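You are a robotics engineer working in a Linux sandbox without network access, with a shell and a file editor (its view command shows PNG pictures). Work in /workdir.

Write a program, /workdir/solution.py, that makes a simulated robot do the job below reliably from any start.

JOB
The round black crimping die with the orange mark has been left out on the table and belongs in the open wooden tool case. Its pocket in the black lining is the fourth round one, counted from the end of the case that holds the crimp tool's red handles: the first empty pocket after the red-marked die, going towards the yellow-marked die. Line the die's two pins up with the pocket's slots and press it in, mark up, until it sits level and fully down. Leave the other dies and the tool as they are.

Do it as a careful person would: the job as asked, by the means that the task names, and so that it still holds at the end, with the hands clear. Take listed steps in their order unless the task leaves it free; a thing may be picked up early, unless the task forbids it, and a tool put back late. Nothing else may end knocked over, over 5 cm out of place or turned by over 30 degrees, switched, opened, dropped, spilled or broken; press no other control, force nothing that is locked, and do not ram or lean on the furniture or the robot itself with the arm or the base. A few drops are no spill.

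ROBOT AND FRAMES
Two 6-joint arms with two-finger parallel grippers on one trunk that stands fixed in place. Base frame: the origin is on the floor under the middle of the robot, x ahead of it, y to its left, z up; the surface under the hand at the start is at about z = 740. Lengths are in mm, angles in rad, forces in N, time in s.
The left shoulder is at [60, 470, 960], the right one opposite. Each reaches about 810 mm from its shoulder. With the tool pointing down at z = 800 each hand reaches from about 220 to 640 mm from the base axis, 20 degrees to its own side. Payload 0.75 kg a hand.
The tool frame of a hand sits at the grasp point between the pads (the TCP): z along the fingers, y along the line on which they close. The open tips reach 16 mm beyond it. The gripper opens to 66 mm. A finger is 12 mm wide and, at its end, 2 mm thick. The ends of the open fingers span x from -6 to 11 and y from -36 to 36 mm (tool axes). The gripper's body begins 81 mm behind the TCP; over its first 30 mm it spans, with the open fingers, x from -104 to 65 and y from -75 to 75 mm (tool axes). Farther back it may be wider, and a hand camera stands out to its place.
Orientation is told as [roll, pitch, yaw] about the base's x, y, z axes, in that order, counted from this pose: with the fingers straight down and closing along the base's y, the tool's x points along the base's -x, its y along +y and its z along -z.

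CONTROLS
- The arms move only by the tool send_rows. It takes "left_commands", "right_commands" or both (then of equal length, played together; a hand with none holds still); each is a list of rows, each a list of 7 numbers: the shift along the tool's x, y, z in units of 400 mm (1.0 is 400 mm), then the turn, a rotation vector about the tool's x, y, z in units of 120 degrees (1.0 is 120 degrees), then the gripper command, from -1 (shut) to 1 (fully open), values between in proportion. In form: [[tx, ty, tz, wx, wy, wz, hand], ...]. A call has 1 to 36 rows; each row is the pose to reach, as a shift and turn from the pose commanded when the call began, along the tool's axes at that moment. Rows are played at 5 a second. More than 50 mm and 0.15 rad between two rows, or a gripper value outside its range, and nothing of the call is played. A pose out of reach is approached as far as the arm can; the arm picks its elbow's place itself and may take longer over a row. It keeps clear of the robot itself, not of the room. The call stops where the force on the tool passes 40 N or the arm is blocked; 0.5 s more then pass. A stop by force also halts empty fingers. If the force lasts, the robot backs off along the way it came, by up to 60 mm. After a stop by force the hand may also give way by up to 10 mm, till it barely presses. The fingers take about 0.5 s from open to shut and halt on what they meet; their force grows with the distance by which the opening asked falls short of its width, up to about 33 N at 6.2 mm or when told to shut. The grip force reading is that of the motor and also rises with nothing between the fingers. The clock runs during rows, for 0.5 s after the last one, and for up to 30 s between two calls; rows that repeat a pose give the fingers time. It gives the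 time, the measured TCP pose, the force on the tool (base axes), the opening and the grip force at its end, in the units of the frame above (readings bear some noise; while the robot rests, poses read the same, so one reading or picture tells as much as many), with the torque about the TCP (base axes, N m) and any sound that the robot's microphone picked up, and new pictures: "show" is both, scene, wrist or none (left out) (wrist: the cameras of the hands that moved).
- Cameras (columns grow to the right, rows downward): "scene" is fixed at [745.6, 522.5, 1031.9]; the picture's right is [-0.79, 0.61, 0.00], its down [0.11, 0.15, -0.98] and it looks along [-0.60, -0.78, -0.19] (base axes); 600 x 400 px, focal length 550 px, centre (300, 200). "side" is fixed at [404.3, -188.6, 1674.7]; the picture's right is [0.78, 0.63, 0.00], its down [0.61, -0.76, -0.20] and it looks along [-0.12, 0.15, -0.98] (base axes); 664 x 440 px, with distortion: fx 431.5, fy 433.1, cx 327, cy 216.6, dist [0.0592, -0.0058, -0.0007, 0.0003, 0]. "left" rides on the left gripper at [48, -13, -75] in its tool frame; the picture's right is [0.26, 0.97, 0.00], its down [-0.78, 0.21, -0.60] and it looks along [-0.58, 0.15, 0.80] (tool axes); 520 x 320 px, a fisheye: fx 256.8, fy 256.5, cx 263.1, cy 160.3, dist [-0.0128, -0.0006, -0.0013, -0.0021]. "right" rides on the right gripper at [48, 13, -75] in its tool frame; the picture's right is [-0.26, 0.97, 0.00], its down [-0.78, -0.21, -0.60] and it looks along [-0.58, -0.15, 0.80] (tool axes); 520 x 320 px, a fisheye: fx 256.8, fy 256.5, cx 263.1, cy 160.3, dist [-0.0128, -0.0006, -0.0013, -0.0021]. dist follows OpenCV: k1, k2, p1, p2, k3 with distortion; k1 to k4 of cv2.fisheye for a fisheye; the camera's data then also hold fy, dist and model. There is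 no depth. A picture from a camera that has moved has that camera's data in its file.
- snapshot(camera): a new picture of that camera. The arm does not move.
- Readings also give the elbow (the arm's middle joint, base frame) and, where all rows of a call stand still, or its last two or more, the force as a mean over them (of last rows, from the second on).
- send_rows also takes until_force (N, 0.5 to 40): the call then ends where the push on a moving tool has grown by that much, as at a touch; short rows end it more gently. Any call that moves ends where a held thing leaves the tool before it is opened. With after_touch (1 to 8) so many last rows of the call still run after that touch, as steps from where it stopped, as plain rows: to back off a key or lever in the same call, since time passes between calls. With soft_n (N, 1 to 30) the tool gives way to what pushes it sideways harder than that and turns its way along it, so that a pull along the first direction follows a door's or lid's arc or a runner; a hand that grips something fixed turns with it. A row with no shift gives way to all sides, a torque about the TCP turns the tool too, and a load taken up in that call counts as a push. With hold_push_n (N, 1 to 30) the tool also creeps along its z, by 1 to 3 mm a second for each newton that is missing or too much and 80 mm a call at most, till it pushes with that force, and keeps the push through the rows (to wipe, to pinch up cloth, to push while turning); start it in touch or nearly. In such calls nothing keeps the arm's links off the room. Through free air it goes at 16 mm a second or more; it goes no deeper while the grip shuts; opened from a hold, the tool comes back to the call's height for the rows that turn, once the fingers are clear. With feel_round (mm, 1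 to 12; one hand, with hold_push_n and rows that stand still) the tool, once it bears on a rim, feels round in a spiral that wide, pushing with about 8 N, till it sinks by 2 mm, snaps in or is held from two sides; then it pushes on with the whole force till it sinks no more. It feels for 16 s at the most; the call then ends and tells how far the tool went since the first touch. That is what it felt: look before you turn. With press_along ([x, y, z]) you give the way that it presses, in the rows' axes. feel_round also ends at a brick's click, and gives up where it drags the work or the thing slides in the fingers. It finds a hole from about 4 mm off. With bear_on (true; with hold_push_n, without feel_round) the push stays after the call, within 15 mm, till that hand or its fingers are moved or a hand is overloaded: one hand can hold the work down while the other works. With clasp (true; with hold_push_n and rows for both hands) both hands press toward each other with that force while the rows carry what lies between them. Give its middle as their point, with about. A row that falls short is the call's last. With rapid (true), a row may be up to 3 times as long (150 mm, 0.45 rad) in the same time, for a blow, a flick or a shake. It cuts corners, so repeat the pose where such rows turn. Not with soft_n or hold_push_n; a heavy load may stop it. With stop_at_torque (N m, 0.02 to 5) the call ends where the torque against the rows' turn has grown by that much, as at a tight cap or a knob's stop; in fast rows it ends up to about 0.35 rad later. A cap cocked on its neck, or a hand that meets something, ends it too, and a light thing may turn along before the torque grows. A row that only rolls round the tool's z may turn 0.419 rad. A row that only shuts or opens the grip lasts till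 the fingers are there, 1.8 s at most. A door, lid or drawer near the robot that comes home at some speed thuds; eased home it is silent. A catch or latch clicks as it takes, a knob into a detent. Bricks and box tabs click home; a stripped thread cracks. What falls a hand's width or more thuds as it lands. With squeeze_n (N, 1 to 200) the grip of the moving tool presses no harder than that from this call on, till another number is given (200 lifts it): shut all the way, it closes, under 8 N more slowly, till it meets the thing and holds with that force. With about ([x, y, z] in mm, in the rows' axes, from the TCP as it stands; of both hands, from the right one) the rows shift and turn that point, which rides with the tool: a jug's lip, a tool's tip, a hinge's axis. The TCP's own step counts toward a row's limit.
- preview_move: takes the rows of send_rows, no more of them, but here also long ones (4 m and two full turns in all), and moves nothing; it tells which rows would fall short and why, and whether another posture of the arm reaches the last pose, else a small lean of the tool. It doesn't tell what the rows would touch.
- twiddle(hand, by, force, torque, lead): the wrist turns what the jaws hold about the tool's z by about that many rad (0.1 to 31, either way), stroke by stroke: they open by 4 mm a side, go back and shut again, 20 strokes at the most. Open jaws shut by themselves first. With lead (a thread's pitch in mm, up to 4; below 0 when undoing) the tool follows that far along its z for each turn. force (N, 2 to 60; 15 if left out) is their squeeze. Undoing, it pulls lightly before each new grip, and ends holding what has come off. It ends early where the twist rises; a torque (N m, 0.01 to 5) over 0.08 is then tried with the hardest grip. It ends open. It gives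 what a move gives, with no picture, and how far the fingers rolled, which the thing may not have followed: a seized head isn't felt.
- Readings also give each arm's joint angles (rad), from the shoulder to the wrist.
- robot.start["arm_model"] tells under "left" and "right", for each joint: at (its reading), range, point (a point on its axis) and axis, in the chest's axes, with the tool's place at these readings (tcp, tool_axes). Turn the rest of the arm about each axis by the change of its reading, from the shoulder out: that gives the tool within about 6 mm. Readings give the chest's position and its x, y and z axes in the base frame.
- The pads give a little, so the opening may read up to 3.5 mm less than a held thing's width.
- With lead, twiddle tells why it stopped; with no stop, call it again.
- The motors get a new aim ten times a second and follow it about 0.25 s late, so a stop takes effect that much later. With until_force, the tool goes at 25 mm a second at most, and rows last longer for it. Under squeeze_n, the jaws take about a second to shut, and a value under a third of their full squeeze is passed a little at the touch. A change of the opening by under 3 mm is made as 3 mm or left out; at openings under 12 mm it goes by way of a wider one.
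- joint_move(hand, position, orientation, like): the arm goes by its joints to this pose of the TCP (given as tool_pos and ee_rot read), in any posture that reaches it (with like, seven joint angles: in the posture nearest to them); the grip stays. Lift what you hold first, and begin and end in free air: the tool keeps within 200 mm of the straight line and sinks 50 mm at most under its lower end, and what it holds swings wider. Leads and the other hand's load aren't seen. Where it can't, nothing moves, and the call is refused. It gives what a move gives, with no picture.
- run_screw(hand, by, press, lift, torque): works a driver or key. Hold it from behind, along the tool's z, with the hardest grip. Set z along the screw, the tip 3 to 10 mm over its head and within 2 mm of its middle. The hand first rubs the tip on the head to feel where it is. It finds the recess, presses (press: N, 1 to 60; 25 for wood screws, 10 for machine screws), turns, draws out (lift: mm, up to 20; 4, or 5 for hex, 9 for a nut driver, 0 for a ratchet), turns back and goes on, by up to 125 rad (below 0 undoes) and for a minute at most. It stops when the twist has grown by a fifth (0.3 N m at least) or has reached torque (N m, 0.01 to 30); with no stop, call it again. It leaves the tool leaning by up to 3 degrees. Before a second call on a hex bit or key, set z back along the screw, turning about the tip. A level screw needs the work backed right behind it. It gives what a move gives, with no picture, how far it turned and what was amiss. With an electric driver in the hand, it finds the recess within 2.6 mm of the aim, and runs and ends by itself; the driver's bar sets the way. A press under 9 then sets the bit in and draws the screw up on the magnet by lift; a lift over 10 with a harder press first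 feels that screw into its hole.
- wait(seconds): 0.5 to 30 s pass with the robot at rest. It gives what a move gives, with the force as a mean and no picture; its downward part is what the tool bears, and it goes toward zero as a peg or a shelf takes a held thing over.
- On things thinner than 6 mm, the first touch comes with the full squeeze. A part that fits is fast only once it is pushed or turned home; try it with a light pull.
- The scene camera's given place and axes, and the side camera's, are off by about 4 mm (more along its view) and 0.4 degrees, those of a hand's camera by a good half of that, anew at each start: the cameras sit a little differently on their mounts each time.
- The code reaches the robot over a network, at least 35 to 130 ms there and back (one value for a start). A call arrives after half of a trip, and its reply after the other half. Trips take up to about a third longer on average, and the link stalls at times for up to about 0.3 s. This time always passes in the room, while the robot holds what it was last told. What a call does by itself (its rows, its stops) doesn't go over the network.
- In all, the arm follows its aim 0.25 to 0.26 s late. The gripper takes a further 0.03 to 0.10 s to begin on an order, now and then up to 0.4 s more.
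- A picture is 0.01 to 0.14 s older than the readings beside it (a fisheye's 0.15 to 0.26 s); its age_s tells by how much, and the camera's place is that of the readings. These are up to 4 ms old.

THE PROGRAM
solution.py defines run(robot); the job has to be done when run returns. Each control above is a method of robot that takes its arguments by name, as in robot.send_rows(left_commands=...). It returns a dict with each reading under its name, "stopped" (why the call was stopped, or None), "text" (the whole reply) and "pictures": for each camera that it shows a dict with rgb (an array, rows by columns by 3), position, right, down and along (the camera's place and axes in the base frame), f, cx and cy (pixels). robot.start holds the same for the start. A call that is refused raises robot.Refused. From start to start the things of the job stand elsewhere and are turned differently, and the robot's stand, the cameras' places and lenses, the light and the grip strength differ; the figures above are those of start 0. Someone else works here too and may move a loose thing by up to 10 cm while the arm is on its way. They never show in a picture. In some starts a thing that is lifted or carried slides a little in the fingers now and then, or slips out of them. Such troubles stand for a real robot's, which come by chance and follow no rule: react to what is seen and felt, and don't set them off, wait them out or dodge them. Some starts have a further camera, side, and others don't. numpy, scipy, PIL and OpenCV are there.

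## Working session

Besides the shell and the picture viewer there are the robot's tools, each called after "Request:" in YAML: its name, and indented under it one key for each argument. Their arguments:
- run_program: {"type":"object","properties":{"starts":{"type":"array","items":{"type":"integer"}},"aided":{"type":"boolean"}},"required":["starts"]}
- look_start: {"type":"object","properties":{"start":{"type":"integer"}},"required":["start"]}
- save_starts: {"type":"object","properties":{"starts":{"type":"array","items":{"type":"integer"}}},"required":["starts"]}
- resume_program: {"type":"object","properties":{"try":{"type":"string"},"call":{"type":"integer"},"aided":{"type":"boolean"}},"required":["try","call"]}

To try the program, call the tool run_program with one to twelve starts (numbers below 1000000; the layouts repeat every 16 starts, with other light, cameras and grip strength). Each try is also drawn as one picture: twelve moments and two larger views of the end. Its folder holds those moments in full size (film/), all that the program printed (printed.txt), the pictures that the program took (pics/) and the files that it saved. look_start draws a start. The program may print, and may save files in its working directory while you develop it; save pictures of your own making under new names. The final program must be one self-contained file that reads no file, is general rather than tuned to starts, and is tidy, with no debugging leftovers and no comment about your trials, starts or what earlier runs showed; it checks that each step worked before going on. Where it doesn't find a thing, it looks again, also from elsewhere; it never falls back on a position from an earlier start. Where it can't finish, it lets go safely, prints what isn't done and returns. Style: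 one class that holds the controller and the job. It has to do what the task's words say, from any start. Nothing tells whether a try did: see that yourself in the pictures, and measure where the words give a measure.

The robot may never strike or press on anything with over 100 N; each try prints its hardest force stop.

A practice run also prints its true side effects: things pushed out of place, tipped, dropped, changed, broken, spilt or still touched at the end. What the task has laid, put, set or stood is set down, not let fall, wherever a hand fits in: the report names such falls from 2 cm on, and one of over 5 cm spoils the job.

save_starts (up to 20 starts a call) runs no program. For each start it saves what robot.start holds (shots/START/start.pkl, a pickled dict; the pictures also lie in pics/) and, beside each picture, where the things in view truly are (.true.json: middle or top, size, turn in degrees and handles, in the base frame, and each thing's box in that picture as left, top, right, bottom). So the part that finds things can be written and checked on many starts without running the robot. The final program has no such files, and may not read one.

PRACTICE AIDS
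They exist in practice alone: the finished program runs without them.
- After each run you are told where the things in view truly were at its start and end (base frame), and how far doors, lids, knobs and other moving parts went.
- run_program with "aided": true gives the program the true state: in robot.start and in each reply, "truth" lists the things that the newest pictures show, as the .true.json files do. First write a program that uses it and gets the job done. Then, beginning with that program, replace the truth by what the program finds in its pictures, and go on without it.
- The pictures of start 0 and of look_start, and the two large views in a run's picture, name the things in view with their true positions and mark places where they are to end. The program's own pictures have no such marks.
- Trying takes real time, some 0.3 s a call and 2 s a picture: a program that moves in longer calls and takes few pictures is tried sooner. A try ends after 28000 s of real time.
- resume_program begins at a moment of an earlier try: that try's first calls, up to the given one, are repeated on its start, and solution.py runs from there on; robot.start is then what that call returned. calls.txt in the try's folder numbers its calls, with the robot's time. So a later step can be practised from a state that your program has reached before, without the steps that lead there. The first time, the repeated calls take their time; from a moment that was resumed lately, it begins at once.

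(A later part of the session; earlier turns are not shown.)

Request:
run_program:
  starts: [4000,4001,4002,4003,4004,4005,4006,4007]

```text
start 4000: the program ran to its end; ended at 159 s after 103 calls; force stops 0; side effects: none; picture: runs/032_start4000/film.png
truly, at the start (base frame, mm): orange marked die middle [461.0, -287.0, 746.0], turned -53.0 degrees; fourth die pocket top [390.0, 77.0, 751.0], turned -90.0 degrees; small hex key middle [393.0, -102.0, 752.0], turned -90.0 degrees; spare screw packet middle [417.0, -72.0, 757.0], turned -90.0 degrees; red marked die middle [391.0, 113.0, 757.0], turned -90.0 degrees; yellow marked die middle [390.0, 2.0, 757.0], turned -90.0 degrees; crimp ram middle [455.0, -54.0, 758.0], slid to -0.0 (shut 0.0, open 4.0); crimp tool case middle [427.0, 45.0, 755.0], turned -90.0 degrees; crimp tool handle middle [439.0, 133.0, 759.0], turned to -0.0 degrees (shut 0.0, open 13.0); locator die middle [382.0, -37.0, 757.0], turned -90.0 degrees; crimp gauge middle [466.0, 110.0, 753.0], turned -84.0 degrees; crimp tool middle [472.0, 45.0, 759.0], turned -90.0 degrees; instruction sheet middle [586.0, 34.0, 824.0], its own corners [[642.0, -108.0, 876.0], [641.0, 176.0, 876.0], [530.0, 176.0, 772.0], [530.0, -108.0, 773.0]], 76% lying open; case lid middle [592.0, 44.0, 821.0], turned to 137.0 degrees (shut 0.0, open 137.0); test set power switch middle [631.0, -466.0, 889.0], turned to -14.0 degrees (shut -14.0, open 14.0); second case latch middle [667.0, -79.0, 900.0], turned to 84.0 degrees (shut 0.0, open 110.0)
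truly, at the end (base frame, mm): orange marked die middle [391.0, 76.0, 757.0], turned -90.0 degrees; fourth die pocket top [390.0, 77.0, 751.0], turned -90.0 degrees; green tie wire middle [405.0, 421.0, 758.0]; test phone cord middle [425.0, 279.0, 769.0]; gun lever middle [404.0, 473.0, 753.0], turned to -0.0 degrees (shut 0.0, open 20.0); carton lid middle [491.0, 352.0, 775.0], turned to 238.7 degrees (shut 0.0, open 240.0); termination gun middle [422.0, 477.0, 753.0], turned -90.0 degrees; phone hook switch middle [500.0, 290.0, 780.0], slid to 0.0 (shut 0.0, open 8.0); wire hook middle [429.0, 513.0, 751.0], turned -56.0 degrees; red jumper wire middle [431.0, 261.0, 745.0]; outer fold of the carton lid middle [489.0, 384.0, 741.0], turned to 0.7 degrees (shut -58.0, open 150.0); phone carton middle [493.0, 279.0, 775.0], turned -90.0 degrees; test phone middle [501.0, 286.0, 771.0], turned -90.0 degrees; hash key middle [560.0, 275.0, 803.0], slid to -0.0 (shut 0.0, open 2.0); nine key middle [571.0, 275.0, 803.0], slid to -0.0 (shut 0.0, open 2.0); four key middle [582.0, 298.0, 803.0], slid to -0.0 (shut 0.0, open 2.0)
truly, parts that move: crimp ram slides from 0 (shut) to 4 (open) mm: -0 at the start, -0 to -0 on the way, -0 at the end; crimp tool handle turns from 0 (shut) to 13 (open) degrees: -0 at the start, -0 to -0 on the way, -0 at the end; case lid turns from 0 (shut) to 137 (open) degrees: 137 at the start, 137 to 137 on the way, 137 at the end; test set power switch turns from -14 (shut) to 14 (open) degrees: -14 at the start, -14 to -14 on the way, -14 at the end; second case latch turns from 0 (shut) to 110 (open) degrees: 84 at the start, 84 to 84 on the way, 84 at the end; gun lever turns from 0 (shut) to 20 (open) degrees: -0 at the start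, -0 to -0 on the way, -0 at the end; carton lid turns from 0 (shut) to 240 (open) degrees: 238.7 at the start, 238.7 to 238.7 on the way, 238.7 at the end; outer fold of the carton lid turns from -58 (shut) to 150 (open) degrees: 0.7 at the start, 0.7 to 0.7 on the way, 0.7 at the end
The die sits level and fully down in its pocket.

start 4001: the program ran to its end; ended at 205 s after 137 calls; force stops 0; side effects: none; picture: runs/032_start4001/film.png
truly, at the start (base frame, mm): orange marked die middle [513.0, -208.0, 746.0], turned 55.0 degrees; fourth die pocket top [390.0, 177.0, 751.0], turned -90.0 degrees; small hex key middle [393.0, -2.0, 752.0], turned -90.0 degrees; yellow marked die middle [390.0, 102.0, 757.0], turned -90.0 degrees; locator die middle [382.0, 63.0, 757.0], turned -90.0 degrees; spare screw packet middle [417.0, 28.0, 757.0], turned -90.0 degrees; crimp tool case middle [427.0, 145.0, 755.0], turned -90.0 degrees; red marked die middle [391.0, 213.0, 757.0], turned -90.0 degrees; crimp ram middle [455.0, 46.0, 758.0], slid to -0.0 (shut 0.0, open 4.0); crimp tool middle [472.0, 145.0, 759.0], turned -90.0 degrees; crimp tool handle middle [439.0, 233.0, 759.0], turned to -0.0 degrees (shut 0.0, open 13.0); instruction sheet middle [586.0, 134.0, 824.0], its own corners [[642.0, -8.0, 876.0], [641.0, 276.0, 876.0], [530.0, 276.0, 772.0], [530.0, -8.0, 773.0]], 76% lying open; crimp gauge middle [466.0, 210.0, 753.0], turned -84.0 degrees; case lid middle [592.0, 144.0, 821.0], turned to 137.0 degrees (shut 0.0, open 137.0); second case latch middle [667.0, 21.0, 900.0], turned to 84.0 degrees (shut 0.0, open 110.0); test phone plug middle [416.0, 342.0, 749.0], turned -90.0 degrees
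truly, at the end (base frame, mm): orange marked die middle [392.0, 175.0, 757.0], turned -90.0 degrees; fourth die pocket top [390.0, 177.0, 751.0], turned -90.0 degrees; test phone cord middle [425.0, 379.0, 769.0]; test phone plug middle [416.0, 342.0, 749.0], turned -90.0 degrees; phone hook switch middle [500.0, 390.0, 780.0], slid to 0.0 (shut 0.0, open 8.0); red jumper wire middle [431.0, 361.0, 745.0]; carton lid middle [491.0, 452.0, 775.0], turned to 238.7 degrees (shut 0.0, open 240.0); phone carton middle [493.0, 379.0, 775.0], turned -90.0 degrees; green tie wire middle [405.0, 521.0, 758.0]; test phone middle [501.0, 386.0, 771.0], turned -90.0 degrees; red marked die middle [391.0, 213.0, 757.0], turned -90.0 degrees; crimp tool handle middle [439.0, 233.0, 759.0], turned to -0.0 degrees (shut 0.0, open 13.0); gun lever middle [404.0, 573.0, 753.0], turned to -0.0 degrees (shut 0.0, open 20.0); outer fold of the carton lid middle [489.0, 484.0, 741.0], turned to 0.7 degrees (shut -58.0, open 150.0); test set power switch middle [631.0, -366.0, 889.0], turned to -14.0 degrees (shut -14.0, open 14.0); termination gun middle [422.0, 577.0, 753.0], turned -90.0 degrees
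truly, parts that move: crimp ram slides from 0 (shut) to 4 (open) mm: -0 at the start, -0 to -0 on the way, -0 at the end; crimp tool handle turns from 0 (shut) to 13 (open) degrees: -0 at the start, -0 to -0 on the way, -0 at the end; case lid turns from 0 (shut) to 137 (open) degrees: 137 at the start, 137 to 137 on the way, 137 at the end; second case latch turns from 0 (shut) to 110 (open) degrees: 84 at the start, 84 to 84 on the way, 84 at the end; mode dial turns from -100 (shut) to 50 (open) degrees: -100 at the start, -100 to -100 on the way, -100 at the end; carton lid turns from 0 (shut) to 240 (open) degrees: 238.7 at the start, 238.7 to 238.7 on the way, 238.7 at the end; outer fold of the carton lid turns from -58 (shut) to 150 (open) degrees: 0.7 at the start, 0.7 to 0.7 on the way, 0.7 at the end; gun lever turns from 0 (shut) to 20 (open) degrees: -0 at the start, -0 to -0 on the way, -0 at the end
Starting the step again: the left hand has lost its hold on the die.
The die sits level and fully down in its pocket.

start 4002: the program ran to its end; ended at 157 s after 100 calls; force stops 0; side effects: none; picture: runs/032_start4002/film.png
truly, at the start (base frame, mm): orange marked die middle [608.0, -224.0, 746.0], turned 135.0 degrees; fourth die pocket top [440.0, 127.0, 751.0], turned -90.0 degrees; red marked die middle [441.0, 163.0, 757.0], turned -90.0 degrees; crimp tool handle middle [489.0, 183.0, 759.0], turned to -0.0 degrees (shut 0.0, open 13.0); yellow marked die middle [440.0, 52.0, 757.0], turned -90.0 degrees; crimp tool case middle [477.0, 95.0, 755.0], turned -90.0 degrees; crimp gauge middle [516.0, 160.0, 753.0], turned -84.0 degrees; locator die middle [432.0, 13.0, 757.0], turned -90.0 degrees; crimp tool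 middle [522.0, 95.0, 759.0], turned -90.0 degrees; test phone cord middle [475.0, 329.0, 769.0]; spare screw packet middle [467.0, -22.0, 757.0], turned -90.0 degrees; crimp ram middle [505.0, -4.0, 758.0], slid to -0.0 (shut 0.0, open 4.0); instruction sheet middle [636.0, 84.0, 824.0], its own corners [[692.0, -58.0, 876.0], [691.0, 226.0, 876.0], [580.0, 226.0, 772.0], [580.0, -58.0, 773.0]], 76% lying open; case lid middle [642.0, 94.0, 821.0], turned to 137.0 degrees (shut 0.0, open 137.0); phone hook switch middle [550.0, 340.0, 780.0], slid to 0.0 (shut 0.0, open 8.0); phone carton middle [543.0, 329.0, 775.0], turned -90.0 degrees
truly, at the end (base frame, mm): orange marked die middle [442.0, 125.0, 757.0], turned -90.0 degrees; fourth die pocket top [440.0, 127.0, 751.0], turned -90.0 degrees; test phone cord middle [475.0, 329.0, 769.0]; green tie wire middle [455.0, 471.0, 758.0]; carton lid middle [541.0, 402.0, 775.0], turned to 238.7 degrees (shut 0.0, open 240.0); gun lever middle [454.0, 523.0, 753.0], turned to -0.0 degrees (shut 0.0, open 20.0); phone hook switch middle [550.0, 340.0, 780.0], slid to 0.0 (shut 0.0, open 8.0); termination gun middle [472.0, 527.0, 753.0], turned -90.0 degrees; phone carton middle [543.0, 329.0, 775.0], turned -90.0 degrees; test phone middle [551.0, 336.0, 771.0], turned -90.0 degrees; outer fold of the carton lid middle [539.0, 434.0, 741.0], turned to 0.7 degrees (shut -58.0, open 150.0); wire hook middle [479.0, 563.0, 751.0], turned -56.0 degrees; star key middle [610.0, 348.0, 803.0], slid to -0.0 (shut 0.0, open 2.0); zero key middle [610.0, 336.0, 803.0], slid to -0.0 (shut 0.0, open 2.0); hash key middle [610.0, 325.0, 803.0], slid to -0.0 (shut 0.0, open 2.0); red marked die middle [441.0, 163.0, 757.0],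 turned -90.0 degrees
truly, parts that move: crimp tool handle turns from 0 (shut) to 13 (open) degrees: -0 at the start, -0 to -0 on the way, -0 at the end; crimp ram slides from 0 (shut) to 4 (open) mm: -0 at the start, -0 to -0 on the way, -0 at the end; case lid turns from 0 (shut) to 137 (open) degrees: 137 at the start, 137 to 137 on the way, 137 at the end; phone hook switch slides from 0 (shut) to 8 (open) mm: 0 at the start, 0 to 0 on the way, 0 at the end; second case latch turns from 0 (shut) to 110 (open) degrees: 84 at the start, 84 to 84.1 on the way, 84.1 at the end; carton lid turns from 0 (shut) to 240 (open) degrees: 238.7 at the start, 238.7 to 238.7 on the way, 238.7 at the end; gun lever turns from 0 (shut) to 20 (open) degrees: -0 at the start, -0 to -0 on the way, -0 at the end; outer fold of the carton lid turns from -58 (shut) to 150 (open) degrees: 0.7 at the start, 0.7 to 0.7 on the way, 0.7 at the end
The die sits level and fully down in its pocket.

start 4003: the program ran to its end; ended at 184 s after 121 calls; force stops 0; side effects: none; picture: runs/032_start4003/film.png
truly, at the start (base frame, mm): orange marked die middle [564.0, -249.0, 746.0], turned -39.0 degrees; fourth die pocket top [440.0, 127.0, 751.0], turned -90.0 degrees; yellow marked die middle [440.0, 52.0, 757.0], turned -90.0 degrees; locator die middle [432.0, 13.0, 757.0], turned -90.0 degrees; red marked die middle [441.0, 163.0, 757.0], turned -90.0 degrees; crimp tool case middle [477.0, 94.0, 755.0], turned -90.0 degrees; spare screw packet middle [467.0, -22.0, 757.0], turned -90.0 degrees; small hex key middle [443.0, -52.0, 752.0], turned -90.0 degrees; crimp ram middle [505.0, -5.0, 758.0], slid to -0.0 (shut 0.0, open 4.0); crimp tool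 handle middle [489.0, 183.0, 759.0], turned to -0.0 degrees (shut 0.0, open 13.0); crimp tool middle [522.0, 95.0, 759.0], turned -90.0 degrees; crimp gauge middle [516.0, 160.0, 753.0], turned -84.0 degrees; test set power switch middle [681.0, -416.0, 889.0], turned to -14.0 degrees (shut -14.0, open 14.0); instruction sheet middle [636.0, 84.0, 824.0], its own corners [[692.0, -58.0, 876.0], [692.0, 226.0, 876.0], [580.0, 226.0, 772.0], [580.0, -58.0, 773.0]], 76% lying open; case lid middle [642.0, 94.0, 821.0], turned to 137.0 degrees (shut 0.0, open 137.0); mode dial middle [662.0, -536.0, 890.0], turned to -100.0 degrees (shut -100.0, open 50.0)
truly, at the end (base frame, mm): orange marked die middle [442.0, 126.0, 757.0], turned -90.0 degrees; fourth die pocket top [440.0, 127.0, 751.0], turned -90.0 degrees; test phone cord middle [475.0, 329.0, 769.0]; green tie wire middle [455.0, 471.0, 758.0]; red jumper wire middle [481.0, 311.0, 745.0]; carton lid middle [541.0, 401.0, 775.0], turned to 238.7 degrees (shut 0.0, open 240.0); phone hook switch middle [550.0, 340.0, 780.0], slid to 0.0 (shut 0.0, open 8.0); gun lever middle [454.0, 523.0, 753.0], turned to -0.0 degrees (shut 0.0, open 20.0); phone carton middle [543.0, 329.0, 775.0], turned -90.0 degrees; termination gun middle [473.0, 527.0, 753.0], turned -90.0 degrees; test phone middle [551.0, 336.0, 771.0], turned -90.0 degrees; outer fold of the carton lid middle [539.0, 434.0, 741.0], turned to 0.7 degrees (shut -58.0, open 150.0); star key middle [610.0, 348.0, 803.0], slid to -0.0 (shut 0.0, open 2.0); red marked die middle [441.0, 163.0, 757.0], turned -90.0 degrees; wire hook middle [479.0, 563.0, 751.0], turned -56.0 degrees; hash key middle [610.0, 325.0, 803.0], slid to -0.0 (shut 0.0, open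 2.0)
truly, parts that move: crimp ram slides from 0 (shut) to 4 (open) mm: -0 at the start, -0 to -0 on the way, -0 at the end; crimp tool handle turns from 0 (shut) to 13 (open) degrees: -0 at the start, -0 to -0 on the way, -0 at the end; test set power switch turns from -14 (shut) to 14 (open) degrees: -14 at the start, -14 to -14 on the way, -14 at the end; case lid turns from 0 (shut) to 137 (open) degrees: 137 at the start, 137 to 137 on the way, 137 at the end; mode dial turns from -100 (shut) to 50 (open) degrees: -100 at the start, -100 to -100 on the way, -100 at the end; carton lid turns from 0 (shut) to 240 (open) degrees: 238.7 at the start, 238.7 to 238.7 on the way, 238.7 at the end; phone hook switch slides from 0 (shut) to 8 (open) mm: 0 at the start, 0 to 0 on the way, 0 at the end; gun lever turns from 0 (shut) to 20 (open) degrees: -0 at the start, -0 to -0 on the way, -0 at the end
Starting the step again: the die is not seen where it was.
The die sits level and fully down in its pocket.

start 4004: the program ran to its end; ended at 315 s after 205 calls; force stops 0; side effects: none; picture: runs/032_start4004/film.png
truly, at the start (base frame, mm): orange marked die middle [550.0, -267.0, 746.0], turned -70.0 degrees; fourth die pocket top [390.0, 127.0, 751.0], turned -90.0 degrees; yellow marked die middle [390.0, 52.0, 757.0], turned -90.0 degrees; locator die middle [382.0, 13.0, 757.0], turned -90.0 degrees; red marked die middle [391.0, 163.0, 757.0], turned -90.0 degrees; crimp tool case middle [427.0, 94.0, 755.0], turned -90.0 degrees; spare screw packet middle [417.0, -22.0, 757.0], turned -90.0 degrees; crimp tool middle [472.0, 95.0, 759.0], turned -90.0 degrees; crimp ram middle [455.0, -5.0, 758.0], slid to -0.0 (shut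 0.0, open 4.0); crimp tool handle middle [439.0, 183.0, 759.0], turned to -0.0 degrees (shut 0.0, open 13.0); crimp gauge middle [466.0, 160.0, 753.0], turned -84.0 degrees; small hex key middle [393.0, -52.0, 752.0], turned -90.0 degrees; instruction sheet middle [586.0, 84.0, 824.0], its own corners [[642.0, -58.0, 876.0], [642.0, 226.0, 876.0], [530.0, 226.0, 772.0], [530.0, -58.0, 773.0]], 76% lying open; case lid middle [592.0, 94.0, 821.0], turned to 137.0 degrees (shut 0.0, open 137.0); second case latch middle [667.0, -29.0, 900.0], turned to 84.0 degrees (shut 0.0, open 110.0); test phone cord middle [425.0, 329.0, 769.0]
truly, at the end (base frame, mm): orange marked die middle [391.0, 127.0, 757.0], turned -90.0 degrees; fourth die pocket top [390.0, 127.0, 751.0], turned -90.0 degrees; test phone cord middle [425.0, 329.0, 769.0]; green tie wire middle [405.0, 471.0, 758.0]; carton lid middle [491.0, 402.0, 775.0], turned to 238.7 degrees (shut 0.0, open 240.0); phone hook switch middle [500.0, 340.0, 780.0], slid to 0.0 (shut 0.0, open 8.0); red jumper wire middle [431.0, 311.0, 745.0]; phone carton middle [493.0, 329.0, 775.0], turned -90.0 degrees; gun lever middle [404.0, 523.0, 753.0], turned to -0.0 degrees (shut 0.0, open 20.0); test phone middle [501.0, 336.0, 771.0], turned -90.0 degrees; termination gun middle [423.0, 527.0, 753.0], turned -90.0 degrees; outer fold of the carton lid middle [489.0, 434.0, 741.0], turned to 0.7 degrees (shut -58.0, open 150.0); test set power switch middle [631.0, -416.0, 889.0], turned to -14.0 degrees (shut -14.0, open 14.0); wire hook middle [429.0, 563.0, 751.0], turned -56.0 degrees; crimp tool handle middle [439.0, 183.0, 759.0], turned to -0.0 degrees (shut 0.0, open 13.0); red marked die middle [391.0, 163.0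, 757.0], turned -90.0 degrees
truly, parts that move: crimp ram slides from 0 (shut) to 4 (open) mm: -0 at the start, -0 to -0 on the way, -0 at the end; crimp tool handle turns from 0 (shut) to 13 (open) degrees: -0 at the start, -0 to -0 on the way, -0 at the end; case lid turns from 0 (shut) to 137 (open) degrees: 137 at the start, 137 to 137 on the way, 137 at the end; second case latch turns from 0 (shut) to 110 (open) degrees: 84 at the start, 84 to 84.1 on the way, 84.1 at the end; test set power switch turns from -14 (shut) to 14 (open) degrees: -14 at the start, -14 to -14 on the way, -14 at the end; carton lid turns from 0 (shut) to 240 (open) degrees: 238.7 at the start, 238.7 to 238.7 on the way, 238.7 at the end; phone hook switch slides from 0 (shut) to 8 (open) mm: 0 at the start, 0 to 0 on the way, 0 at the end; gun lever turns from 0 (shut) to 20 (open) degrees: -0 at the start, -0 to -0 on the way, -0 at the end
Starting the step again: the left hand has lost its hold on the die.
Starting the step again: the left hand has lost its hold on the die.
Starting the step again: the left hand has lost its hold on the die.
The die sits level and fully down in its pocket.

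start 4005: the program ran to its end; ended at 190 s after 129 calls; force stops 0; side effects: none; picture: runs/032_start4005/film.png
truly, at the start (base frame, mm): orange marked die middle [479.0, -172.0, 746.0], turned -8.0 degrees; fourth die pocket top [440.0, 177.0, 751.0], turned -90.0 degrees; red marked die middle [441.0, 213.0, 757.0], turned -90.0 degrees; yellow marked die middle [440.0, 102.0, 757.0], turned -90.0 degrees; crimp tool case middle [477.0, 144.0, 755.0], turned -90.0 degrees; locator die middle [432.0, 63.0, 757.0], turned -90.0 degrees; crimp tool handle middle [489.0, 233.0, 759.0], turned to -0.0 degrees (shut 0.0, open 13.0); crimp gauge middle [516.0, 210.0, 753.0], turned -84.0 degrees; crimp tool middle [522.0, 145.0, 759.0], turned -90.0 degrees; spare screw packet middle [467.0, 28.0, 757.0], turned -90.0 degrees; crimp ram middle [505.0, 45.0, 758.0], slid to -0.0 (shut 0.0, open 4.0); small hex key middle [443.0, -2.0, 752.0], turned -90.0 degrees; instruction sheet middle [636.0, 134.0, 824.0], its own corners [[692.0, -8.0, 876.0], [692.0, 276.0, 876.0], [580.0, 276.0, 772.0], [580.0, -8.0, 773.0]], 76% lying open; case lid middle [642.0, 144.0, 821.0], turned to 137.0 degrees (shut 0.0, open 137.0); test phone cord middle [475.0, 379.0, 769.0]; red jumper wire middle [481.0, 361.0, 745.0]
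truly, at the end (base frame, mm): orange marked die middle [440.0, 177.0, 757.0], turned -90.0 degrees; fourth die pocket top [440.0, 177.0, 751.0], turned -90.0 degrees; test phone cord middle [475.0, 379.0, 769.0]; red jumper wire middle [481.0, 361.0, 745.0]; green tie wire middle [455.0, 521.0, 758.0]; phone hook switch middle [550.0, 390.0, 780.0], slid to 0.0 (shut 0.0, open 8.0); carton lid middle [541.0, 451.0, 775.0], turned to 238.7 degrees (shut 0.0, open 240.0); red marked die middle [441.0, 213.0, 757.0], turned -90.0 degrees; phone carton middle [543.0, 379.0, 775.0], turned -90.0 degrees; crimp tool handle middle [489.0, 233.0, 759.0], turned to -0.0 degrees (shut 0.0, open 13.0); test phone middle [551.0, 386.0, 771.0], turned -90.0 degrees; gun lever middle [454.0, 573.0, 753.0], turned to -0.0 degrees (shut 0.0, open 20.0); zero key middle [610.0, 386.0, 803.0], slid to -0.0 (shut 0.0, open 2.0); hash key middle [610.0, 375.0, 803.0], slid to -0.0 (shut 0.0, open 2.0); star key middle [610.0, 398.0, 803.0], slid to -0.0 (shut 0.0, open 2.0); termination gun middle [473.0, 577.0, 753.0], turned -90.0 degrees
truly, parts that move: crimp tool handle turns from 0 (shut) to 13 (open) degrees: -0 at the start, -0 to -0 on the way, -0 at the end; crimp ram slides from 0 (shut) to 4 (open) mm: -0 at the start, -0 to -0 on the way, -0 at the end; case lid turns from 0 (shut) to 137 (open) degrees: 137 at the start, 137 to 137 on the way, 137 at the end; second case latch turns from 0 (shut) to 110 (open) degrees: 84 at the start, 84 to 84 on the way, 84 at the end; phone hook switch slides from 0 (shut) to 8 (open) mm: 0 at the start, 0 to 0 on the way, 0 at the end; carton lid turns from 0 (shut) to 240 (open) degrees: 238.7 at the start, 238.7 to 238.7 on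 the way, 238.7 at the end; gun lever turns from 0 (shut) to 20 (open) degrees: -0 at the start, -0 to -0 on the way, -0 at the end; hash key slides from 0 (shut) to 2 (open) mm: -0 at the start, -0 to -0 on the way, -0 at the end
The die sits level and fully down in its pocket.

start 4006: the program ran to its end; ended at 159 s after 106 calls; force stops 0; side effects: none; picture: runs/032_start4006/film.png
truly, at the start (base frame, mm): orange marked die middle [542.0, -311.0, 746.0], turned 168.0 degrees; fourth die pocket top [440.0, 77.0, 751.0], turned -90.0 degrees; small hex key middle [443.0, -102.0, 752.0], turned -90.0 degrees; yellow marked die middle [440.0, 2.0, 757.0], turned -90.0 degrees; red marked die middle [441.0, 113.0, 757.0], turned -90.0 degrees; locator die middle [432.0, -37.0, 757.0], turned -90.0 degrees; spare screw packet middle [467.0, -72.0, 757.0], turned -90.0 degrees; crimp tool case middle [477.0, 44.0, 755.0], turned -90.0 degrees; crimp tool handle middle [489.0, 133.0, 759.0], turned to -0.0 degrees (shut 0.0, open 13.0); crimp ram middle [505.0, -55.0, 758.0], slid to -0.0 (shut 0.0, open 4.0); crimp tool middle [522.0, 45.0, 759.0], turned -90.0 degrees; crimp gauge middle [516.0, 110.0, 753.0], turned -84.0 degrees; test phone cord middle [475.0, 279.0, 769.0]; instruction sheet middle [636.0, 34.0, 824.0], its own corners [[692.0, -108.0, 876.0], [692.0, 176.0, 876.0], [580.0, 176.0, 772.0], [580.0, -108.0, 773.0]], 76% lying open; case lid middle [642.0, 44.0, 821.0], turned to 137.0 degrees (shut 0.0, open 137.0); test set power switch middle [681.0, -466.0, 889.0], turned to -14.0 degrees (shut -14.0, open 14.0)
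truly, at the end (base frame, mm): orange marked die middle [442.0, 76.0, 757.0], turned -89.0 degrees; fourth die pocket top [440.0, 77.0, 751.0], turned -90.0 degrees; green tie wire middle [455.0, 421.0, 758.0]; test phone cord middle [475.0, 279.0, 769.0]; gun lever middle [454.0, 473.0, 753.0], turned to -0.0 degrees (shut 0.0, open 20.0); termination gun middle [472.0, 477.0, 753.0], turned -90.0 degrees; carton lid middle [541.0, 351.0, 775.0], turned to 238.7 degrees (shut 0.0, open 240.0); wire hook middle [479.0, 513.0, 751.0], turned -56.0 degrees; phone hook switch middle [550.0, 290.0, 780.0], slid to 0.0 (shut 0.0, open 8.0); phone carton middle [543.0, 279.0, 775.0], turned -90.0 degrees; outer fold of the carton lid middle [539.0, 384.0, 741.0], turned to 0.7 degrees (shut -58.0, open 150.0); test phone middle [551.0, 286.0, 771.0], turned -90.0 degrees; small hex key middle [443.0, -102.0, 752.0], turned -90.0 degrees; clamp screw middle [497.0, 601.0, 756.0], turned to -0.0 degrees (shut 0.0, open 360.0); gun lever middle [593.0, 484.0, 753.0], turned to -0.0 degrees (shut 0.0, open 20.0); red marked die middle [441.0, 113.0, 757.0], turned -90.0 degrees
truly, parts that move: crimp tool handle turns from 0 (shut) to 13 (open) degrees: -0 at the start, -0 to -0 on the way, -0 at the end; crimp ram slides from 0 (shut) to 4 (open) mm: -0 at the start, -0 to -0 on the way, -0 at the end; case lid turns from 0 (shut) to 137 (open) degrees: 137 at the start, 137 to 137 on the way, 137 at the end; test set power switch turns from -14 (shut) to 14 (open) degrees: -14 at the start, -14 to -14 on the way, -14 at the end; second case latch turns from 0 (shut) to 110 (open) degrees: 84 at the start, 84 to 84 on the way, 84 at the end; gun lever turns from 0 (shut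) to 20 (open) degrees: -0 at the start, -0 to -0 on the way, -0 at the end; carton lid turns from 0 (shut) to 240 (open) degrees: 238.7 at the start, 238.7 to 238.7 on the way, 238.7 at the end; outer fold of the carton lid turns from -58 (shut) to 150 (open) degrees: 0.7 at the start, 0.7 to 0.7 on the way, 0.7 at the end
The die sits level and fully down in its pocket.

start 4007: the program ran to its end; ended at 191 s after 130 calls; force stops 0; side effects: none; picture: runs/032_start4007/film.png
truly, at the start (base frame, mm): orange marked die middle [563.0, -268.0, 746.0], turned 108.0 degrees; fourth die pocket top [440.0, 77.0, 751.0], turned -90.0 degrees; red marked die middle [441.0, 113.0, 757.0], turned -90.0 degrees; yellow marked die middle [440.0, 2.0, 757.0], turned -90.0 degrees; crimp tool case middle [477.0, 44.0, 755.0], turned -90.0 degrees; locator die middle [432.0, -37.0, 757.0], turned -90.0 degrees; crimp tool handle middle [489.0, 133.0, 759.0], turned to -0.0 degrees (shut 0.0, open 13.0); crimp gauge middle [516.0, 110.0, 753.0], turned -84.0 degrees; crimp tool middle [522.0, 45.0, 759.0], turned -90.0 degrees; spare screw packet middle [467.0, -72.0, 757.0], turned -90.0 degrees; crimp ram middle [505.0, -55.0, 758.0], slid to -0.0 (shut 0.0, open 4.0); small hex key middle [443.0, -102.0, 752.0], turned -90.0 degrees; test phone cord middle [475.0, 279.0, 769.0]; instruction sheet middle [636.0, 34.0, 824.0], its own corners [[692.0, -108.0, 876.0], [692.0, 176.0, 876.0], [580.0, 176.0, 772.0], [580.0, -108.0, 773.0]], 76% lying open; case lid middle [642.0, 44.0, 821.0], turned to 137.0 degrees (shut 0.0, open 137.0); phone carton middle [543.0, 279.0, 775.0], turned -90.0 degrees
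truly, at the end (base frame, mm): orange marked die middle [442.0, 75.0, 757.0], turned -90.0 degrees; fourth die pocket top [440.0, 77.0, 751.0], turned -90.0 degrees; green tie wire middle [455.0, 421.0, 758.0]; gun lever middle [454.0, 473.0, 753.0], turned to -0.0 degrees (shut 0.0, open 20.0); test phone cord middle [475.0, 279.0, 769.0]; termination gun middle [472.0, 477.0, 753.0], turned -90.0 degrees; carton lid middle [541.0, 351.0, 775.0], turned to 238.7 degrees (shut 0.0, open 240.0); wire hook middle [479.0, 513.0, 751.0], turned -56.0 degrees; phone hook switch middle [550.0, 290.0, 780.0], slid to 0.0 (shut 0.0, open 8.0); outer fold of the carton lid middle [539.0, 384.0, 741.0], turned to 0.7 degrees (shut -58.0, open 150.0); phone carton middle [543.0, 279.0, 775.0], turned -90.0 degrees; test phone middle [551.0, 286.0, 771.0], turned -90.0 degrees; small hex key middle [443.0, -102.0, 752.0], turned -90.0 degrees; clamp screw middle [497.0, 601.0, 756.0], turned to -0.0 degrees (shut 0.0, open 360.0); gun lever middle [593.0, 484.0, 753.0], turned to -0.0 degrees (shut 0.0, open 20.0); red marked die middle [441.0, 113.0, 757.0], turned -90.0 degrees
truly, parts that move: crimp tool handle turns from 0 (shut) to 13 (open) degrees: -0 at the start, -0 to -0 on the way, -0 at the end; crimp ram slides from 0 (shut) to 4 (open) mm: -0 at the start, -0 to -0 on the way, -0 at the end; case lid turns from 0 (shut) to 137 (open) degrees: 137 at the start, 137 to 137 on the way, 137 at the end; second case latch turns from 0 (shut) to 110 (open) degrees: 84 at the start, 84 to 84 on the way, 84 at the end; gun lever turns from 0 (shut) to 20 (open) degrees: -0 at the start, -0 to -0 on the way, -0 at the end; carton lid turns from 0 (shut) to 240 (open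) degrees: 238.7 at the start, 238.7 to 238.7 on the way, 238.7 at the end; outer fold of the carton lid turns from -58 (shut) to 150 (open) degrees: 0.7 at the start, 0.7 to 0.7 on the way, 0.7 at the end; clamp screw turns from 0 (shut) to 360 (open) degrees: -0 at the start, -0 to -0 on the way, -0 at the end
Starting the step again: the left hand has lost its hold on the die.
The die sits level and fully down in its pocket.
```

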